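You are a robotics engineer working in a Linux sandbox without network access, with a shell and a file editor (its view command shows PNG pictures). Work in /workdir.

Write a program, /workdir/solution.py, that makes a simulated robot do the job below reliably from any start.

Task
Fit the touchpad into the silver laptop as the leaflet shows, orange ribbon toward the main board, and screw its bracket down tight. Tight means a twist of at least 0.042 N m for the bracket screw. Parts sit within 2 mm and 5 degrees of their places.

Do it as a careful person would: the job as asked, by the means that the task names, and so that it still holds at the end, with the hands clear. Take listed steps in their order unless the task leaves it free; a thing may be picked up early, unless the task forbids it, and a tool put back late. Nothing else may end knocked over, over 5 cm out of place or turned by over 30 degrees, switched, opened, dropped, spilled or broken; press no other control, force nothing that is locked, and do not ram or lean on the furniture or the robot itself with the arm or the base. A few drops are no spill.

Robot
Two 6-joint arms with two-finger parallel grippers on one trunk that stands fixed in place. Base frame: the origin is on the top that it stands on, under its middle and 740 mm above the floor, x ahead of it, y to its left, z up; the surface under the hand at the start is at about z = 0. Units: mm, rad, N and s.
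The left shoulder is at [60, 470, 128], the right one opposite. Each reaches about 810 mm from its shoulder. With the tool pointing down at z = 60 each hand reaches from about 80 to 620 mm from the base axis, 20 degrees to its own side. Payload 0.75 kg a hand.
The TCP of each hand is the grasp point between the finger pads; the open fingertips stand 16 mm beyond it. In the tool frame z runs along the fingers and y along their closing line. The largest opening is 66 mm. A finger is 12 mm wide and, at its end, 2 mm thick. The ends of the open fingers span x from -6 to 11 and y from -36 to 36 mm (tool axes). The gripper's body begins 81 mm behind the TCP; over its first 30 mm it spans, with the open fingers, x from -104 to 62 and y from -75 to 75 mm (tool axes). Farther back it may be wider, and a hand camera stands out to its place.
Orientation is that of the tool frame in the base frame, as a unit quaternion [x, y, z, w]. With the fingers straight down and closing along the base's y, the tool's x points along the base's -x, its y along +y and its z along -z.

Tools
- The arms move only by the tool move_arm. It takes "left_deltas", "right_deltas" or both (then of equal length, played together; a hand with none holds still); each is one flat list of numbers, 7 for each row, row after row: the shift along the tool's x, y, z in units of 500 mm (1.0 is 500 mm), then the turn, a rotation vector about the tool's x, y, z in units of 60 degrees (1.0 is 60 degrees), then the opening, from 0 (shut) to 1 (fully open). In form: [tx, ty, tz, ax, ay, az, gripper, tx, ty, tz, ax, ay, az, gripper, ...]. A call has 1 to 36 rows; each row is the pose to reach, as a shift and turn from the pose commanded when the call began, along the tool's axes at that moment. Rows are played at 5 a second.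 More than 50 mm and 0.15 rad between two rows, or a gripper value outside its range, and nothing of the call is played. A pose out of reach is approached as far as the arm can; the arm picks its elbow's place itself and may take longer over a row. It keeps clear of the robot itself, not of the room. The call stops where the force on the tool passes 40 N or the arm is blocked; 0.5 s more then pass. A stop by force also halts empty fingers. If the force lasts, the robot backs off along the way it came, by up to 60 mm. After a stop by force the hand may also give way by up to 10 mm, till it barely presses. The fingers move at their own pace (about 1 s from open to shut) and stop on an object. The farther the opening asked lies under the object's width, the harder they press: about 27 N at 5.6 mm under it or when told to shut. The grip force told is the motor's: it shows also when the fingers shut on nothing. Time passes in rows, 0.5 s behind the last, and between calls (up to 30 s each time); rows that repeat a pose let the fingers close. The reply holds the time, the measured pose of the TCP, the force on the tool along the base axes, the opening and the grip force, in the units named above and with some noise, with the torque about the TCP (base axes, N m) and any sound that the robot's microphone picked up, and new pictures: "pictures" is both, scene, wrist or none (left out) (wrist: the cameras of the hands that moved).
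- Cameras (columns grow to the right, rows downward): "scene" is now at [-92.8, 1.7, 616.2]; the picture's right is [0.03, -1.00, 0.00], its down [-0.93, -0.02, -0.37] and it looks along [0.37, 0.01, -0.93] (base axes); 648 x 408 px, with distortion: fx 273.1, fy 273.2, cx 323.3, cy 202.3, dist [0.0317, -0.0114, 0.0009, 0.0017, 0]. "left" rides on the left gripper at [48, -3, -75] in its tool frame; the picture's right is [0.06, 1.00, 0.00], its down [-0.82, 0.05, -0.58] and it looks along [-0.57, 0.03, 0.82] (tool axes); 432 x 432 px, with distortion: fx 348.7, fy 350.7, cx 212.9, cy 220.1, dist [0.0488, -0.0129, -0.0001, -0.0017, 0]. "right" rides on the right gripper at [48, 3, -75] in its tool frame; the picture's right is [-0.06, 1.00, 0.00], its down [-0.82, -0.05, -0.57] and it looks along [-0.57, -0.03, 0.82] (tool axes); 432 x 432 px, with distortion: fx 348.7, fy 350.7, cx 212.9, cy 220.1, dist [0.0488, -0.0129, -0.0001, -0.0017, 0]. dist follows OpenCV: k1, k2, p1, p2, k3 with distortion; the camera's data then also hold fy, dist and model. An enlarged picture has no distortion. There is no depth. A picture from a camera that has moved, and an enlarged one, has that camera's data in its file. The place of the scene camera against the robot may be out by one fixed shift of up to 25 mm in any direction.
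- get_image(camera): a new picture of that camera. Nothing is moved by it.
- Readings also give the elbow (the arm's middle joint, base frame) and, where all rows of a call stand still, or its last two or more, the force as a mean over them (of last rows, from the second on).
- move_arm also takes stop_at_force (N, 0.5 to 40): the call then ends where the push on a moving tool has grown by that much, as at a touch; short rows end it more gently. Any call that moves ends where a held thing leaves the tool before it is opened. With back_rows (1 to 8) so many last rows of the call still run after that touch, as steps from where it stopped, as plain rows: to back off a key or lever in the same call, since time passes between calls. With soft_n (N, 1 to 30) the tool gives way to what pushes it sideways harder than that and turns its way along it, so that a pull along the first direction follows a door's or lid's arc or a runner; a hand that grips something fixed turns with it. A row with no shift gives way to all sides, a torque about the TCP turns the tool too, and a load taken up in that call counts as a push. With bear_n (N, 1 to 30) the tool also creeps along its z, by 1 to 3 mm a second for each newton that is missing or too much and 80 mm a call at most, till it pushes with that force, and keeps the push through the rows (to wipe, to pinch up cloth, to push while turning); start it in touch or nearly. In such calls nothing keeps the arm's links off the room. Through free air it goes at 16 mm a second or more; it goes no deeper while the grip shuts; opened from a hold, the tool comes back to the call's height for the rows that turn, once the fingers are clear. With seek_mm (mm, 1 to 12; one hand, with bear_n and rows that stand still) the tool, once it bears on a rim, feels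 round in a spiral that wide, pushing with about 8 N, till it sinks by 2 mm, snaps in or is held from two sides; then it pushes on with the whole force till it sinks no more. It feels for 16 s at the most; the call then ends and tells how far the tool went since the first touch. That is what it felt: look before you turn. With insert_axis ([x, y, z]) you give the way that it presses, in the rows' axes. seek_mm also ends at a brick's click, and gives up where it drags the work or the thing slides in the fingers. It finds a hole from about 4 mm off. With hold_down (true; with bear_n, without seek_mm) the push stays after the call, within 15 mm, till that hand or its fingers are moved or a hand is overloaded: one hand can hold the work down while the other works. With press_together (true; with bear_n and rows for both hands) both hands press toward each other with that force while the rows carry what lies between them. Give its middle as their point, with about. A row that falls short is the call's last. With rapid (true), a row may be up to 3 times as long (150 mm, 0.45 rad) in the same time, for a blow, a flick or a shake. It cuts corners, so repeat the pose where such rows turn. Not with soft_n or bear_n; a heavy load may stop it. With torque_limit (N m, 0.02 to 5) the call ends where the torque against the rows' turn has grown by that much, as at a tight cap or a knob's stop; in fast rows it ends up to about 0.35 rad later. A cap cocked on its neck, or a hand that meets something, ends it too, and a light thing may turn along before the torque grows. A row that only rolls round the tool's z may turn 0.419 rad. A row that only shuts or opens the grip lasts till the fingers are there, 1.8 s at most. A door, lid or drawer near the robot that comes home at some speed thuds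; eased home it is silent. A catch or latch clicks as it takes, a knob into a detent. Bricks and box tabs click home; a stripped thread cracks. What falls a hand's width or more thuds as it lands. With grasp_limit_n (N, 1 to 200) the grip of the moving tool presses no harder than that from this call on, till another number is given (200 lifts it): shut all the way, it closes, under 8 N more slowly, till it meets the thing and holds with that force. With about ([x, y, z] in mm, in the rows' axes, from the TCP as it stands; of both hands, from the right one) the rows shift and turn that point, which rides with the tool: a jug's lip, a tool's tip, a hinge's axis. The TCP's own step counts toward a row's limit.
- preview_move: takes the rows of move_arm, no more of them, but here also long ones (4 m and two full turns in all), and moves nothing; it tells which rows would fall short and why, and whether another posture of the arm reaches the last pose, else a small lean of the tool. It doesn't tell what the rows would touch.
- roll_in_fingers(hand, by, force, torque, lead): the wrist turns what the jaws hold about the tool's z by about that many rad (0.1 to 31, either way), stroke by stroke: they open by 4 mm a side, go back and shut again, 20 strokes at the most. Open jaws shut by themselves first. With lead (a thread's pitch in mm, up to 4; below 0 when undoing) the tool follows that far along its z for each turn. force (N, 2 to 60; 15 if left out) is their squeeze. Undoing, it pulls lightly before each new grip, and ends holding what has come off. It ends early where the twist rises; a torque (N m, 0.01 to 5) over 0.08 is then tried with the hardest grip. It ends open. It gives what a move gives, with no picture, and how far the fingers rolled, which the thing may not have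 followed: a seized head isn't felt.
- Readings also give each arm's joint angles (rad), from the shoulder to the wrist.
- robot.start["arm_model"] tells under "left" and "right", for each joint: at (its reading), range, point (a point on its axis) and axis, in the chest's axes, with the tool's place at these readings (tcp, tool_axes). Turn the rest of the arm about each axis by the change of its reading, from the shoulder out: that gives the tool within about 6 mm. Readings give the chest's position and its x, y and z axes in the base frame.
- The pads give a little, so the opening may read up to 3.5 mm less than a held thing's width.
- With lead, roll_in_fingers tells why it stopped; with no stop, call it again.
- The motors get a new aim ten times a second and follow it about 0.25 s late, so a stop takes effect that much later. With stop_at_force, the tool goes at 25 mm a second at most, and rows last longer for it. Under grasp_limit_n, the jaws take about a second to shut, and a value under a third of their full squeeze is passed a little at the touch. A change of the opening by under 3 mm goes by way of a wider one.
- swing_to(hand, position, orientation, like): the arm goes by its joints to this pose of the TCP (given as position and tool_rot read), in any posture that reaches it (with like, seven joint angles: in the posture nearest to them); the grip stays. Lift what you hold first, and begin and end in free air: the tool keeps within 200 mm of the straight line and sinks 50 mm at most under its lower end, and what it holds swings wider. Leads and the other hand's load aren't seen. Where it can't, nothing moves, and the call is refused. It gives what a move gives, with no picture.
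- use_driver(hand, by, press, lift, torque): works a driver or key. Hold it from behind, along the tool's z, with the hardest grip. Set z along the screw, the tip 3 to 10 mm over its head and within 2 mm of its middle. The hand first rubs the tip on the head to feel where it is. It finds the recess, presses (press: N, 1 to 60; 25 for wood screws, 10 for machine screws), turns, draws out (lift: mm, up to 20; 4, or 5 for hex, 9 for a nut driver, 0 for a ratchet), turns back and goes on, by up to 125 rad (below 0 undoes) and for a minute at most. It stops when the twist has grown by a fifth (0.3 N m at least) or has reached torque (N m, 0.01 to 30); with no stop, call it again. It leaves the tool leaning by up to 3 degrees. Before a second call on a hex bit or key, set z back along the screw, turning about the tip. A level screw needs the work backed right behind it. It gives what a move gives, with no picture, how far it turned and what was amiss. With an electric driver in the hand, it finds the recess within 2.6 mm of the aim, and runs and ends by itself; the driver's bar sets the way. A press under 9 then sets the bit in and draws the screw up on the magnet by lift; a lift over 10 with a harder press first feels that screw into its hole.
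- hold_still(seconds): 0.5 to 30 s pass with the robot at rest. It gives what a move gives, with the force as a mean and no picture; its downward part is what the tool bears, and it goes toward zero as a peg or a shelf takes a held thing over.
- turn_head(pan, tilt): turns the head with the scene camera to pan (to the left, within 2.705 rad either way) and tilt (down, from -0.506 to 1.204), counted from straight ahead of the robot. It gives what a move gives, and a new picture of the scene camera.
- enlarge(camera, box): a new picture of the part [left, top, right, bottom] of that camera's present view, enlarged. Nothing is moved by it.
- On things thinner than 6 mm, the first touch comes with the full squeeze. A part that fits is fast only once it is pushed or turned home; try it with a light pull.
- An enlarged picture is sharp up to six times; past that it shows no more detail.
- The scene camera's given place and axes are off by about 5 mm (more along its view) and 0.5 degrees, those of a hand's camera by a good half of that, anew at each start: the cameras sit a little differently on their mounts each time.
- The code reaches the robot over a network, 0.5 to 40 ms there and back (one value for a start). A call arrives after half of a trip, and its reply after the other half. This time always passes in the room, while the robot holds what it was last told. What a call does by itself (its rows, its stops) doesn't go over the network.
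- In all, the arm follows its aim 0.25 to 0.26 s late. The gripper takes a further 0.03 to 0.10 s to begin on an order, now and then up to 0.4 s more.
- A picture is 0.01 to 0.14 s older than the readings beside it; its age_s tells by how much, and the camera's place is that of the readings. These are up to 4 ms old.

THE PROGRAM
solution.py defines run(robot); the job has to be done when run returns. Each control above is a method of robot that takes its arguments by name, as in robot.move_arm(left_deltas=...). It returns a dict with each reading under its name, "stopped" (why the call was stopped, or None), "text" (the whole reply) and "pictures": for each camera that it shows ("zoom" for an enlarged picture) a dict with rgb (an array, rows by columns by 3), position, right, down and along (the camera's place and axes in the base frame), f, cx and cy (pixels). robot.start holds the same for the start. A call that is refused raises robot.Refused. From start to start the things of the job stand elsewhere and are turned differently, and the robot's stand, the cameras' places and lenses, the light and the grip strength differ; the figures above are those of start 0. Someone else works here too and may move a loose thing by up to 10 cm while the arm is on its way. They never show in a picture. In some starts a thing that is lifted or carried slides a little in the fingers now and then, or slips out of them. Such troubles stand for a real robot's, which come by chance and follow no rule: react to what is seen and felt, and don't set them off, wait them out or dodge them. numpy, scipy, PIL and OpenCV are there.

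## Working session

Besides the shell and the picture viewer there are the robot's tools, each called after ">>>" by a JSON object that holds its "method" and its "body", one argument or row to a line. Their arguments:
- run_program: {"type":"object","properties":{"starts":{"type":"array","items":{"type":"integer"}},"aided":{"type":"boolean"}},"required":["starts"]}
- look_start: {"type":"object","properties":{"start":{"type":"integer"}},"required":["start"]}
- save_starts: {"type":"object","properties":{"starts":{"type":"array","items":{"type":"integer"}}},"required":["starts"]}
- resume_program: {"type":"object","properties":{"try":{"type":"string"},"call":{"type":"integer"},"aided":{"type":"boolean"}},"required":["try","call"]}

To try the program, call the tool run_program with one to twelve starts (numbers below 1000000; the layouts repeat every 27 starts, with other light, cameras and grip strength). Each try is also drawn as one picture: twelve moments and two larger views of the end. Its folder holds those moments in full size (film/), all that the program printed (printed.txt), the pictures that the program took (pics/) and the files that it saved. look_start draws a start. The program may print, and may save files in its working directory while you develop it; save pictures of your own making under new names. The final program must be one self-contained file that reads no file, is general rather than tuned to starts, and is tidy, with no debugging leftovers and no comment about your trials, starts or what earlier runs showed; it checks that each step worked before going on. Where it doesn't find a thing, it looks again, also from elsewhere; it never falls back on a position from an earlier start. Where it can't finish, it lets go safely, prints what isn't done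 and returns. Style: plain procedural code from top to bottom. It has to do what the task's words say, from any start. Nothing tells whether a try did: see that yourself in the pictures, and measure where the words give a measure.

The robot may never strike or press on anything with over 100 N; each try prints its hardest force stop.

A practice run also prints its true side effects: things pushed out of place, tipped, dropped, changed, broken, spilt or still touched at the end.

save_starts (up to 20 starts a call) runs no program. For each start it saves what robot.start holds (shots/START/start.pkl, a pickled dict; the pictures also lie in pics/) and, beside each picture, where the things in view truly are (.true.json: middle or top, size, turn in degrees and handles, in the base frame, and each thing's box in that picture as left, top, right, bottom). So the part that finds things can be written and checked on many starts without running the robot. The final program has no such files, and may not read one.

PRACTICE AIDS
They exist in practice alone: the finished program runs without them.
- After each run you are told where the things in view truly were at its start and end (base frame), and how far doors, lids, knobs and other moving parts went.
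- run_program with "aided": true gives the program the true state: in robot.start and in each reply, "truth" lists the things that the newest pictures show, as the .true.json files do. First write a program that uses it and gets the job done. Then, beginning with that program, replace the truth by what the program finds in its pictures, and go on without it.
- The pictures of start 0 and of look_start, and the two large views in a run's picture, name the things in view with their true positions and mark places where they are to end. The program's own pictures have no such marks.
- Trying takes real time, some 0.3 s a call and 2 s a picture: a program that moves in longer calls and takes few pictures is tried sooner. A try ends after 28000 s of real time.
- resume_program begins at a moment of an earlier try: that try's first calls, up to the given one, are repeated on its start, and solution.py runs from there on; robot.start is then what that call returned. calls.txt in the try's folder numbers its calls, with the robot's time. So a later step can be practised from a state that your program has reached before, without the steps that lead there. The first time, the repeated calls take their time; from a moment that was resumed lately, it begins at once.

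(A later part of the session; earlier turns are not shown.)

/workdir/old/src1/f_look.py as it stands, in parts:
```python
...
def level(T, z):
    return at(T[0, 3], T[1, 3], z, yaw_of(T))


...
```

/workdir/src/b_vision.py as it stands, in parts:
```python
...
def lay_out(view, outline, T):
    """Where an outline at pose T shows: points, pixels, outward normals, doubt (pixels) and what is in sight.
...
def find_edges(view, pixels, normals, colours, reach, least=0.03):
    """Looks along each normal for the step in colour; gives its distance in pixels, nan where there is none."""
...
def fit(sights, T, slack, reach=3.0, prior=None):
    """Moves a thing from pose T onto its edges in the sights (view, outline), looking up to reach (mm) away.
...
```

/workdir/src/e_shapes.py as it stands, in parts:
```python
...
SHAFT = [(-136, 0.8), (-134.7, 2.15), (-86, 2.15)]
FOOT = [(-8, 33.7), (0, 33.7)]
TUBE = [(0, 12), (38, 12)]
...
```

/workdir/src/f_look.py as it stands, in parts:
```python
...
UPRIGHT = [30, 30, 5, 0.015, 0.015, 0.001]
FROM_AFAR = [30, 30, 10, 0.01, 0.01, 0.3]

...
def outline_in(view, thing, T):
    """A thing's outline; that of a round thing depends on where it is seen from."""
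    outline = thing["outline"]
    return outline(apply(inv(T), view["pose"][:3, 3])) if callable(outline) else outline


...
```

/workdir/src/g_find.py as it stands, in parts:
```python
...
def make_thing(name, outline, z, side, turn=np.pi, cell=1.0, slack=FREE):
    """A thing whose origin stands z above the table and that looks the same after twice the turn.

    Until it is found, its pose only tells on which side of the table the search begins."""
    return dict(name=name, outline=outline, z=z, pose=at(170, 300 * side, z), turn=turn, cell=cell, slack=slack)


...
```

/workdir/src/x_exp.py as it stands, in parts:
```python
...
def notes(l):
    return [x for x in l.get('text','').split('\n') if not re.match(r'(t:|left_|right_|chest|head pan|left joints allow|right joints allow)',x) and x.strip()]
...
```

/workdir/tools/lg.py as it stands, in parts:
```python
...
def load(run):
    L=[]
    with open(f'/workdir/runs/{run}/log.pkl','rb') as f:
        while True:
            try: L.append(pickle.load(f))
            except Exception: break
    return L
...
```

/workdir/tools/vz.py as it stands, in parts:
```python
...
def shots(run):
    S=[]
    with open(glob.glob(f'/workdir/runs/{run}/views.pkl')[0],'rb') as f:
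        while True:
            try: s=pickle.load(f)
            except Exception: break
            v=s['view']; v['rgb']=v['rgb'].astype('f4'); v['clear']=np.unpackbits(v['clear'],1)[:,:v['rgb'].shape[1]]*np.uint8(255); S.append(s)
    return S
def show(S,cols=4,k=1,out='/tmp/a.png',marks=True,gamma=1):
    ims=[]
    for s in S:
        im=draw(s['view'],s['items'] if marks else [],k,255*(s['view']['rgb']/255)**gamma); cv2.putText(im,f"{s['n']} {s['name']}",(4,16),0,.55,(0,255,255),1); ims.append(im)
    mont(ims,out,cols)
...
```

>>> {"method": "run_program", "body": {
  "starts": [1,12,13,17,21,26],
  "aided": true
}}

```text
start 1: the program ran to its end; ended at 13 s after 20 calls; force stops 0; side effects: none; picture: runs/025_start1/film.png
truly, at the start (base frame, mm): green touchpad middle [228.0, 311.0, 14.0], turned -78.0 degrees; touchpad bracket middle [139.0, 297.0, 16.0], turned -83.0 degrees; small screwdriver middle [297.0, -269.0, 76.0], turned -91.0 degrees; leaflet middle [455.0, -83.0, 133.0], turned -92.0 degrees; silver laptop middle [208.0, 30.0, 10.0], turned -90.0 degrees; screwdriver stand middle [296.0, -268.0, 23.0], turned -91.0 degrees; screw rack middle [165.0, -234.0, 7.0], turned -96.0 degrees; parts board middle [184.0, 304.0, 6.0], turned -81.0 degrees; mug middle [520.0, 430.0, 48.0], turned 60.0 degrees; duct tape middle [530.0, -390.0, 24.0], turned -90.0 degrees
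truly, at the end (base frame, mm): green touchpad middle [228.0, 311.0, 14.0], turned -78.0 degrees; touchpad bracket middle [139.0, 297.0, 16.0], turned -83.0 degrees; small screwdriver middle [297.0, -269.0, 76.0], turned -91.0 degrees; screwdriver stand middle [296.0, -268.0, 23.0], turned -91.0 degrees; parts board middle [184.0, 304.0, 6.0], turned -81.0 degrees; screw rack middle [165.0, -234.0, 7.0], turned -96.0 degrees; leaflet middle [455.0, -83.0, 133.0], turned -92.0 degrees; mug middle [520.0, 430.0, 48.0], turned 60.0 degrees; duct tape middle [530.0, -390.0, 24.0], turned -90.0 degrees; blue drive carton middle [250.0, -560.0, 9.0], turned -95.0 degrees; silver laptop middle [208.0, 30.0, 10.0], turned -90.0 degrees; green memory carton middle [110.0, -570.0, 9.0], turned -86.0 degrees

start 12: the program ran to its end; ended at 14 s after 23 calls; force stops 0; side effects: none; picture: runs/025_start12/film.png
truly, at the start (base frame, mm): green touchpad middle [304.0, 349.0, 14.0], turned -111.0 degrees; touchpad bracket middle [222.0, 386.0, 16.0], turned -116.0 degrees; leaflet middle [466.0, -65.0, 133.0], turned -88.0 degrees; small screwdriver middle [213.0, -288.0, 76.0], turned -100.0 degrees; silver laptop middle [208.0, 30.0, 10.0], turned -90.0 degrees; screwdriver stand middle [212.0, -287.0, 23.0], turned -100.0 degrees; parts board middle [263.0, 368.0, 6.0], turned -114.0 degrees; screw rack middle [100.0, -294.0, 7.0], turned -113.0 degrees; mug middle [520.0, 430.0, 48.0], turned 60.0 degrees; duct tape middle [530.0, -390.0, 24.0], turned -90.0 degrees
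truly, at the end (base frame, mm): green touchpad middle [304.0, 349.0, 14.0], turned -111.0 degrees; touchpad bracket middle [222.0, 386.0, 16.0], turned -116.0 degrees; bracket screw middle [119.0, -250.0, 14.0], turned -113.0 degrees; bracket screw middle [107.0, -279.0, 14.0], turned -113.0 degrees; small screwdriver middle [213.0, -288.0, 76.0], turned -100.0 degrees; screwdriver stand middle [212.0, -287.0, 23.0], turned -100.0 degrees; parts board middle [263.0, 368.0, 6.0], turned -114.0 degrees; screw rack middle [100.0, -294.0, 7.0], turned -113.0 degrees; leaflet middle [466.0, -65.0, 133.0], turned -88.0 degrees; mug middle [520.0, 430.0, 48.0], turned 60.0 degrees; duct tape middle [530.0, -390.0, 24.0], turned -90.0 degrees; blue drive carton middle [250.0, -560.0, 9.0], turned -95.0 degrees; silver laptop middle [208.0, 30.0, 10.0], turned -90.0 degrees; green memory carton middle [110.0, -570.0, 9.0], turned -86.0 degrees

start 13: the program ran to its end; ended at 14 s after 20 calls; force stops 0; side effects: none; picture: runs/025_start13/film.png
truly, at the start (base frame, mm): green touchpad middle [286.0, 302.0, 14.0], turned -106.0 degrees; touchpad bracket middle [202.0, 332.0, 16.0], turned -111.0 degrees; small screwdriver middle [255.0, -228.0, 76.0], turned -93.0 degrees; silver laptop middle [208.0, 30.0, 10.0], turned -90.0 degrees; leaflet middle [486.0, -61.0, 133.0], turned -93.0 degrees; screwdriver stand middle [254.0, -227.0, 23.0], turned -93.0 degrees; duct tape middle [530.0, -390.0, 24.0], turned -90.0 degrees; screw rack middle [95.0, -284.0, 7.0], turned -84.0 degrees; parts board middle [244.0, 317.0, 6.0], turned -109.0 degrees; blue drive carton middle [250.0, -560.0, 9.0], turned -95.0 degrees; green memory carton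 middle [110.0, -570.0, 9.0], turned -86.0 degrees
truly, at the end (base frame, mm): green touchpad middle [286.0, 302.0, 14.0], turned -106.0 degrees; touchpad bracket middle [202.0, 332.0, 16.0], turned -111.0 degrees; small screwdriver middle [255.0, -228.0, 76.0], turned -93.0 degrees; parts board middle [244.0, 317.0, 6.0], turned -109.0 degrees; screwdriver stand middle [254.0, -227.0, 23.0], turned -93.0 degrees; screw rack middle [95.0, -284.0, 7.0], turned -84.0 degrees; mug middle [520.0, 430.0, 48.0], turned 60.0 degrees; duct tape middle [530.0, -390.0, 24.0], turned -90.0 degrees; leaflet middle [486.0, -61.0, 133.0], turned -93.0 degrees; blue drive carton middle [250.0, -560.0, 9.0], turned -95.0 degrees; silver laptop middle [208.0, 30.0, 10.0], turned -90.0 degrees; green memory carton middle [110.0, -570.0, 9.0], turned -86.0 degrees

start 17: the program ran to its end; ended at 15 s after 39 calls; force stops 0; side effects: none; picture: runs/025_start17/film.png
truly, at the start (base frame, mm): green touchpad middle [162.0, 310.0, 14.0], turned -83.0 degrees; touchpad bracket middle [72.0, 303.0, 16.0], turned -88.0 degrees; leaflet middle [454.0, 59.0, 133.0], turned -91.0 degrees; small screwdriver middle [317.0, -268.0, 76.0], turned -66.0 degrees; silver laptop middle [208.0, 30.0, 10.0], turned -90.0 degrees; screwdriver stand middle [316.0, -268.0, 23.0], turned -66.0 degrees; mug middle [520.0, 430.0, 48.0], turned 60.0 degrees; parts board middle [117.0, 306.0, 6.0], turned -86.0 degrees; screw rack middle [28.0, -129.0, 7.0], turned -117.0 degrees; duct tape middle [530.0, -390.0, 24.0], turned -90.0 degrees
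truly, at the end (base frame, mm): green touchpad middle [162.0, 310.0, 14.0], turned -83.0 degrees; touchpad bracket middle [72.0, 303.0, 16.0], turned -88.0 degrees; small screwdriver middle [317.0, -268.0, 76.0], turned -66.0 degrees; screwdriver stand middle [316.0, -268.0, 23.0], turned -66.0 degrees; parts board middle [117.0, 306.0, 6.0], turned -86.0 degrees; leaflet middle [454.0, 59.0, 133.0], turned -91.0 degrees; mug middle [520.0, 430.0, 48.0], turned 60.0 degrees; duct tape middle [530.0, -390.0, 24.0], turned -90.0 degrees; blue drive carton middle [250.0, -560.0, 9.0], turned -95.0 degrees; silver laptop middle [208.0, 30.0, 10.0], turned -90.0 degrees; screw rack middle [28.0, -129.0, 7.0], turned -117.0 degrees

start 21: the program ran to its end; ended at 14 s after 20 calls; force stops 0; side effects: none; picture: runs/025_start21/film.png
truly, at the start (base frame, mm): green touchpad middle [287.0, 302.0, 14.0], turned -101.0 degrees; touchpad bracket middle [200.0, 325.0, 16.0], turned -106.0 degrees; small screwdriver middle [284.0, -200.0, 76.0], turned -117.0 degrees; screwdriver stand middle [283.0, -199.0, 23.0], turned -117.0 degrees; leaflet middle [480.0, -74.0, 133.0], turned -93.0 degrees; silver laptop middle [208.0, 30.0, 10.0], turned -90.0 degrees; duct tape middle [530.0, -390.0, 24.0], turned -90.0 degrees; parts board middle [244.0, 313.0, 6.0], turned -104.0 degrees; screw rack middle [79.0, -252.0, 7.0], turned -62.0 degrees; blue drive carton middle [250.0, -560.0, 9.0], turned -95.0 degrees; mug middle [520.0, 430.0, 48.0], turned 60.0 degrees
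truly, at the end (base frame, mm): green touchpad middle [287.0, 302.0, 14.0], turned -101.0 degrees; touchpad bracket middle [200.0, 325.0, 16.0], turned -106.0 degrees; small screwdriver middle [284.0, -200.0, 76.0], turned -117.0 degrees; parts board middle [244.0, 313.0, 6.0], turned -104.0 degrees; screwdriver stand middle [283.0, -199.0, 23.0], turned -117.0 degrees; screw rack middle [79.0, -252.0, 7.0], turned -62.0 degrees; mug middle [520.0, 430.0, 48.0], turned 60.0 degrees; leaflet middle [480.0, -74.0, 133.0], turned -93.0 degrees; duct tape middle [530.0, -390.0, 24.0], turned -90.0 degrees; blue drive carton middle [250.0, -560.0, 9.0], turned -95.0 degrees; silver laptop middle [208.0, 30.0, 10.0], turned -90.0 degrees; green memory carton middle [110.0, -570.0, 9.0], turned -86.0 degrees

start 26: the program ran to its end; ended at 14 s after 22 calls; force stops 0; side effects: none; picture: runs/025_start26/film.png
truly, at the start (base frame, mm): green touchpad middle [292.0, 357.0, 14.0], turned -95.0 degrees; touchpad bracket middle [203.0, 370.0, 16.0], turned -100.0 degrees; leaflet middle [497.0, 7.0, 133.0], turned -92.0 degrees; small screwdriver middle [208.0, -216.0, 76.0], turned -100.0 degrees; silver laptop middle [208.0, 30.0, 10.0], turned -90.0 degrees; screwdriver stand middle [207.0, -215.0, 23.0], turned -100.0 degrees; screw rack middle [115.0, -295.0, 7.0], turned -102.0 degrees; duct tape middle [530.0, -390.0, 24.0], turned -90.0 degrees; parts board middle [248.0, 364.0, 6.0], turned -98.0 degrees; blue drive carton middle [250.0, -560.0, 9.0], turned -95.0 degrees
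truly, at the end (base frame, mm): green touchpad middle [292.0, 357.0, 14.0], turned -95.0 degrees; touchpad bracket middle [203.0, 370.0, 16.0], turned -100.0 degrees; bracket screw middle [125.0, -248.0, 14.0], turned -102.0 degrees; bracket screw middle [118.0, -280.0, 14.0], turned -102.0 degrees; small screwdriver middle [208.0, -216.0, 76.0], turned -100.0 degrees; parts board middle [248.0, 364.0, 6.0], turned -98.0 degrees; screwdriver stand middle [207.0, -215.0, 23.0], turned -100.0 degrees; screw rack middle [115.0, -295.0, 7.0], turned -102.0 degrees; mug middle [520.0, 430.0, 48.0], turned 60.0 degrees; duct tape middle [530.0, -390.0, 24.0], turned -90.0 degrees; blue drive carton middle [250.0, -560.0, 9.0], turned -95.0 degrees; silver laptop middle [208.0, 30.0, 10.0], turned -90.0 degrees; leaflet middle [497.0, 7.0, 133.0], turned -92.0 degrees; green memory carton middle [110.0, -570.0, 9.0], turned -86.0 degrees
```

```bash
cd /workdir; for r in runs/025_*; do echo $r; grep -v locate $r/dbg.txt | sed 's/  */ /g' | cut -c1-110; grep locate $r/dbg.txt | awk '{printf "%s %s/%s; ",$4,$5,$6}'; echo; done
```

```text
runs/025_start1
[1 3s] True []
[2 5s] True []
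[4 6s] tile laptop [90. 0.] 0.77 [140. 46.] -87.44
[5 6s] RESULT True [135.47 45.51] -89.48 laptop:[208, 30, 10] y-90 t0 10.89
[7 8s] tile touchpad [ 90. 240.] 0.19 [220. 332.] 97.72
[8 8s] tile touchpad [310. 240.] 0.42 [228. 334.] -77.15
[9 8s] RESULT True [221.78 327.54] -77.65 touchpad:[228, 311, 14] y-78 t0 18.79
[11 11s] tile bracket [ 90. 240.] 0.55 [136. 318.] -84.71
[12 11s] RESULT True [134.1 313.89] -82.42 bracket:[139, 297, 16] y-83 t0 23.42
[14 12s] tile rack [ 90. -240.] 0.84 [ 166. -220.] 84.71
[15 12s] RESULT True [ 168.21 -222.5 ] 84.29 rack:[165, -234, 7] y-96 t0 27.33
[17 13s] tile stand [ 90. -240.] 0.33 [ 174. -180.] 0.0
[19 13s] tile stand [ 310. -240.] 0.71 [ 302. -254.] 0.0
[20 13s] RESULT True [ 292.8 -249.4] -7.12 stand:[296, -268, 23] y-91 t0 32.66
laptop 0.8/1.0; touchpad 0.52/0.9; bracket 0.76/1.0; rack 0.79/1.0; stand 0.2/0.0; stand 0.63/0.84; 
runs/025_start12
[1 3s] True []
[2 5s] True []
[4 6s] tile laptop [90. 0.] 0.73 [162. 40.] -87.44
[5 6s] RESULT True [156.45 39.5 ] -90.06 laptop:[208, 30, 10] y-90 t0 11.5
[7 8s] tile touchpad [ 90. 240.] 0.11 [220. 226.] 0.0
[8 8s] tile touchpad [310. 240.] 0.4 [332. 368.] -108.01
[9 8s] RESULT True [320.65 357.71] -110.78 touchpad:[304, 349, 14] y-111 t0 20.41
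[11 11s] tile bracket [ 90. 240.] 0.26 [194. 170.] 0.0
[13 11s] tile bracket [310. 240.] 0.26 [194. 170.] 0.0
[15 11s] tile bracket [ 90. 480.] 0.24 [-14. 588.] 0.0
[16 11s] tile bracket [310. 480.] 0.6 [248. 406.] 63.53
[17 11s] RESULT True [241.16 396.99] 64.27 bracket:[222, 386, 16] y-116 t0 31.31
[19 12s] tile rack [ 90. -240.] 0.83 [ 120. -290.] 68.83
[20 12s] RESULT True [ 119.48 -287.59] 66.4 rack:[100, -294, 7] y-113 t0 35.46
[22 14s] tile stand [ 90. -240.] 0.3 [ 220. -276.] 0.0
[23 14s] RESULT True [ 227.27 -276.44] 2.3 stand:[212, -287, 23] y-100 t0 39.33
laptop 0.8/1.0; touchpad 0.46/0.97; bracket 0.26/0.28; bracket 0.26/0.3; bracket 0.7/1.0; rack 0.75/1.0; stand 0.25/0.84; 
runs/025_start13
[1 4s] True []
[2 6s] True []
[4 7s] tile laptop [90. 0.] 0.75 [150. 42.] -92.58
[5 7s] RESULT True [147.82 42.13] -90.35 laptop:[208, 30, 10] y-90 t0 12.27
[7 8s] tile touchpad [ 90. 240.] 0.17 [220. 222.] 159.44
[8 8s] tile touchpad [310. 240.] 0.41 [302. 316.] -108.01
[9 8s] RESULT True [295.47 312.01] -106.86 touchpad:[286, 302, 14] y-106 t0 21.39
[11 11s] tile bracket [ 90. 240.] 0.58 [216. 348.] 68.83
[12 11s] RESULT True [212.84 344.36] 68.22 bracket:[202, 332, 16] y-111 t0 26.48
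[14 12s] tile rack [ 90. -240.] 0.86 [ 102. -272.] -84.71
[15 12s] RESULT True [ 103.38 -273.73] -84.49 rack:[95, -284, 7] y-84 t0 31.17
[17 14s] tile stand [ 90. -240.] 0.35 [ 100. -234.] 0.0
[19 14s] tile stand [ 310. -240.] 0.71 [ 264. -218.] 0.0
[20 14s] RESULT True [ 259.29 -214.46] -3.16 stand:[254, -227, 23] y-93 t0 37.01
laptop 0.82/1.0; touchpad 0.53/0.99; bracket 0.79/1.0; rack 0.84/1.0; stand 0.24/0.0; stand 0.67/0.98; 
runs/025_start17
[1 2s] True []
[2 6s] True []
[4 7s] tile laptop [90. 0.] 0.73 [120. 20.] -92.58
[5 7s] RESULT True [114.92 19.18] -90.11 laptop:[208, 30, 10] y-90 t0 12.12
[7 8s] tile touchpad [ 90. 240.] 0.4 [146. 308.] -82.29
[8 8s] RESULT True [137.86 298.41] -83.01 touchpad:[162, 310, 14] y-83 t0 18.46
[10 10s] tile bracket [ 90. 240.] 0.52 [ 52. 300.] -90.01
[11 10s] RESULT True [ 48.74 292.86] -87.96 bracket:[72, 303, 16] y-88 t0 23.15
[13 12s] tile rack [ 90. -240.] 0.85 [ 6. -142.] 63.53
[14 12s] RESULT True [ 3. -139.7] 63.43 rack:[28, -129, 7] y-117 t0 27.99
[16 13s] tile stand [ 90. -240.] 0.38 [ 214. -110.] 0.0
[18 13s] tile stand [ 310. -240.] 0.7 [ 302. -286.] 0.0
[20 13s] tile stand [ 90. -480.] 0.42 [ 86. -594.] 0.0
[22 13s] tile stand [ 310. -480.] 0.35 [ 246. -570.] 0.0
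[24 13s] tile stand [90. 0.] 0.48 [124. 52.] 0.0
[26 13s] tile stand [310. 0.] 0.56 [ 262. -102.] 0.0
[28 13s] tile stand [ 90. 240.] 0.37 [156. 174.] 0.0
[30 13s] tile stand [310. 240.] 0.65 [260. 140.] 0.0
[32 13s] tile stand [ 90. 480.] 0.4 [ 84. 568.] 0.0
[34 13s] tile stand [310. 480.] 0.21 [180. 360.] 0.0
[36 15s] tile stand [ 90. -240.] 0.37 [ 216. -118.] 0.0
[38 15s] tile stand [ 310. -240.] 0.69 [ 304. -294.] 0.0
[39 15s] RESULT True [ 290.28 -284.54] -11.41 stand:[316, -268, 23] y-66 t0 54.94
laptop 0.79/1.0; touchpad 0.51/0.99; bracket 0.69/0.99; rack 0.81/1.0; stand 0.3/0.27; stand 0.59/0.21; stand 0.34/0.21; stand 0.27/0.11; stand 0.3/0.15; stand 0.41/0.26; stand 0.32/0.18; stand 0.52/0.18; stand 0.31/0.18; stand 0.32/0.23; stand 0.55/0.85; 
runs/025_start21
[1 3s] True []
[2 5s] True []
[4 6s] tile laptop [90. 0.] 0.74 [136. 16.] -92.58
[5 6s] RESULT True [131.61 14.37] -90.06 laptop:[208, 30, 10] y-90 t0 11.78
[7 8s] tile touchpad [ 90. 240.] 0.17 [204. 196.] 164.58
[8 8s] tile touchpad [310. 240.] 0.41 [288. 292.] -102.86
[9 8s] RESULT True [279.06 286.08] -101.53 touchpad:[287, 302, 14] y-101 t0 20.06
[11 11s] tile bracket [ 90. 240.] 0.55 [198. 314.] 74.12
[12 11s] RESULT True [193.77 310.14] 73.62 bracket:[200, 325, 16] y-106 t0 24.25
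[14 12s] tile rack [ 90. -240.] 0.86 [ 74. -270.] -63.53
[15 12s] RESULT True [ 71.73 -268.07] -62.48 rack:[79, -252, 7] y-62 t0 28.83
[17 14s] tile stand [ 90. -240.] 0.32 [ 56. -236.] 0.0
[19 14s] tile stand [ 310. -240.] 0.72 [ 282. -218.] 0.0
[20 14s] RESULT True [ 273.99 -213.93] -9.08 stand:[283, -199, 23] y-117 t0 35.13
laptop 0.81/1.0; touchpad 0.51/0.96; bracket 0.73/1.0; rack 0.83/1.0; stand 0.22/0.0; stand 0.64/0.79; 
runs/025_start26
[1 3s] True []
[2 6s] True []
[4 7s] tile laptop [90. 0.] 0.75 [156. 34.] -92.58
[5 7s] RESULT True [152.86 32.81] -90.03 laptop:[208, 30, 10] y-90 t0 11.91
[7 8s] tile touchpad [ 90. 240.] 0.13 [220. 218.] 0.0
[8 8s] tile touchpad [310. 240.] 0.4 [314. 368.] -97.72
[9 8s] RESULT True [304.69 359.36] -94.93 touchpad:[292, 357, 14] y-95 t0 20.29
[11 11s] tile bracket [ 90. 240.] 0.26 [188. 162.] -5.29
[13 11s] tile bracket [310. 240.] 0.26 [188. 162.] -5.29
[15 11s] tile bracket [ 90. 480.] 0.54 [220. 380.] 79.42
[16 11s] RESULT True [217.77 373.67] 80.27 bracket:[203, 370, 16] y-100 t0 28.92
[18 13s] tile rack [ 90. -240.] 0.85 [ 130. -294.] 79.42
[19 13s] RESULT True [ 130.39 -294.57] 78.29 rack:[115, -295, 7] y-102 t0 32.28
[21 14s] tile stand [ 90. -240.] 0.66 [ 220. -214.] 0.0
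[22 14s] RESULT True [ 219.31 -211.09] -1.93 stand:[207, -215, 23] y-100 t0 35.91
laptop 0.82/0.99; touchpad 0.48/0.92; bracket 0.26/0.28; bracket 0.26/0.26; bracket 0.74/1.0; rack 0.8/1.0; stand 0.68/0.85; 
```

```bash
cd /workdir; python3 - <<E
from tools.vz import *
S=[[s for s in shots(os.path.basename(r)) if s['name']=='stand'][-1] for r in sorted(glob.glob('runs/025_*'))][:5]+[s for s in shots('025_start17') if s['n']==19]
show(S,3,.8,gamma=.7)
E
```

```text
(no output)
```

View /tmp/a.png

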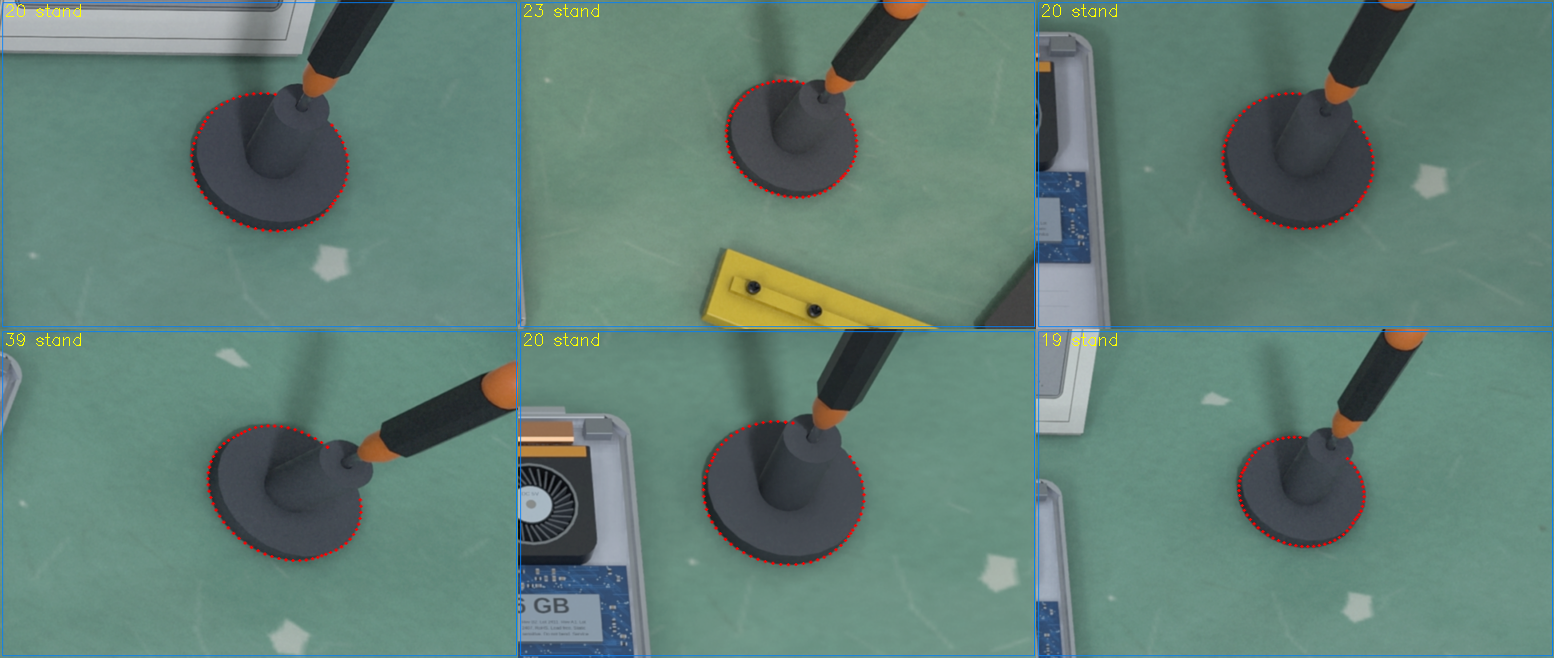

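```bash
cd /workdir; python3 - <<'E'
from tools.ed import *
sub('e_shapes.py','FOOT = [(-8, 33.7), (0, 33.7)]','FOOT = [(-8, 33.3), (0, 33.3)]')
sub('f_look.py','FROM_AFAR = [30, 30, 10,','FROM_AFAR = [30, 30, 20,')
from tools.vz import *
for r in sorted(glob.glob('runs/025_*')):
    for s in shots(os.path.basename(r)):
        if s['name']=='stand':
            t=make_thing('stand',stand_outline,8,-1,0); t['pose']=level(s['items'][0][1],8)
            T=t['pose']
            for reach in (5,2): T,sh,_=fit([(s['view'],outline_in(s['view'],t,T))],T,FROM_AFAR,reach,t['pose'])
            if sh>.35: print(r,sh,T[:3,3])
L=load('023_start0'); print([notes(l) for l in L if l.get('stopped')][0])
for r in ('013_start3','015_start3','009_start3'):
    L=load(r); print([(l.get('n'),l['t'],l['left_position'],notes(l)) for l in L if l.get('stopped')])
E
```

```text
runs/025_start1 0.7903225806451613 [ 288.315 -246.495   29.491]
runs/025_start12 0.8387096774193549 [ 223.455 -273.147   31.999]
runs/025_start13 0.9838709677419355 [ 255.036 -211.875   24.106]
runs/025_start21 0.7903225806451613 [ 269.756 -211.47    28.595]
runs/025_start26 0.8870967741935484 [ 214.975 -208.154   26.228]
['stopped in row 3 (right hand): the torque grew by the amount asked; the commanded pose is now the measured one']
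[(24, 33.2, [269.1, 360.4, 99.2], ['stopped in row 7 (left hand): the held thing left the tool; the commanded pose is now the measured one'])]
[(27, 39.2, [141.8, 25.5, 39.7], ['stopped in row 6 (left hand): the held thing left the tool; the commanded pose is now the measured one'])]
[]
```

```bash
cd /workdir; for r in runs/025_*; do grep locate $r/dbg.txt | awk '$6>.6{printf "%s %s z=%s; ",$4,$6,$NF=="]"?$(NF-1):$NF}'; echo; done; python3 - <<'E'
from tools.vz import *
s=[s for s in shots('025_start17') if s['n']==19][0]; v=s['view']; o,T=s['items'][0]
_,px,n,d,seen=lay_out(v,o,T); print(np.round(find_edges(v,px,n,o[:,9:12],5),1))
s=[s for s in shots('025_start13') if s['name']=='stand'][-1]; v=s['view']; o,T=s['items'][0]
_,px,n,d,seen=lay_out(v,o,T); print(np.round(find_edges(v,px,n,o[:,9:12],5),1))
E
```

```text
laptop 1.0 z=19.41]; touchpad 0.9 z=26.65]; bracket 1.0 z=20.95]; rack 1.0 z=10.14]; stand 0.84 z=22.55]; 
laptop 1.0 z=22.76]; touchpad 0.97 z=33.36]; bracket 1.0 z=25.32]; rack 1.0 z=16.27]; stand 0.84 z=24.92]; 
laptop 1.0 z=14.28]; touchpad 0.99 z=24.45]; bracket 1.0 z=17.58]; rack 1.0 z=10.06]; stand 0.98 z=16.84]; 
laptop 1.0 z=25.05]; touchpad 0.99 z=32.56]; bracket 0.99 z=27.95]; rack 1.0 z=26.51]; stand 0.85 z=30.32]; 
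laptop 1.0 z=19.77]; touchpad 0.96 z=28.66]; bracket 1.0 z=22.09]; rack 1.0 z=18.19]; stand 0.79 z=21.7; 
laptop 0.99 z=16.61]; touchpad 0.92 z=29.45]; bracket 1.0 z=22.36]; rack 1.0 z=10.1; stand 0.85 z=17.87]; 
[1.9 2.3 1.7 3.1 3.  2.3 2.9 2.1 1.8 2.2 1.6 1.7 1.9 1.5 1.9 1.8 1.5 2.  1.6 1.5 1.8 1.5 1.7 1.6 1.5 2.  1.7 1.6 2.2 1.8 2.  2.  1.8 2.2 2.3 3.9 5.  3.2 3.2 2.1 3.7 nan nan nan 4.8 4.3 3.6 2.1 1.5
 1.8 1.8 1.5 1.9 nan 1.5 2.1 1.7 1.9 1.9 1.6 2.3 1.7]
[ 0.2 -0.2 -0.2  0.4  0.3  0.5  0.5 -0.1  0.   0.  -0.3  0.3 -0.2 -0.1  0.2 -0.1  0.3  0.1 -0.2  0.4 -0.1  0.   0.3 -0.3  0.1  0.  -0.2  0.3 -0.2 -0.   0.3 -0.3 -0.1  0.1 -0.2  0.2  0.1  0.2  0.2
  0.  -0.1  0.3 -0.4  0.  -0.   0.2  1.6 -0.1 -0.2  0.5 -0.1  0.3  0.  -0.2  0.3 -0.1 -0.1  0.3 -0.2  0.2  0.  -0.1]
```

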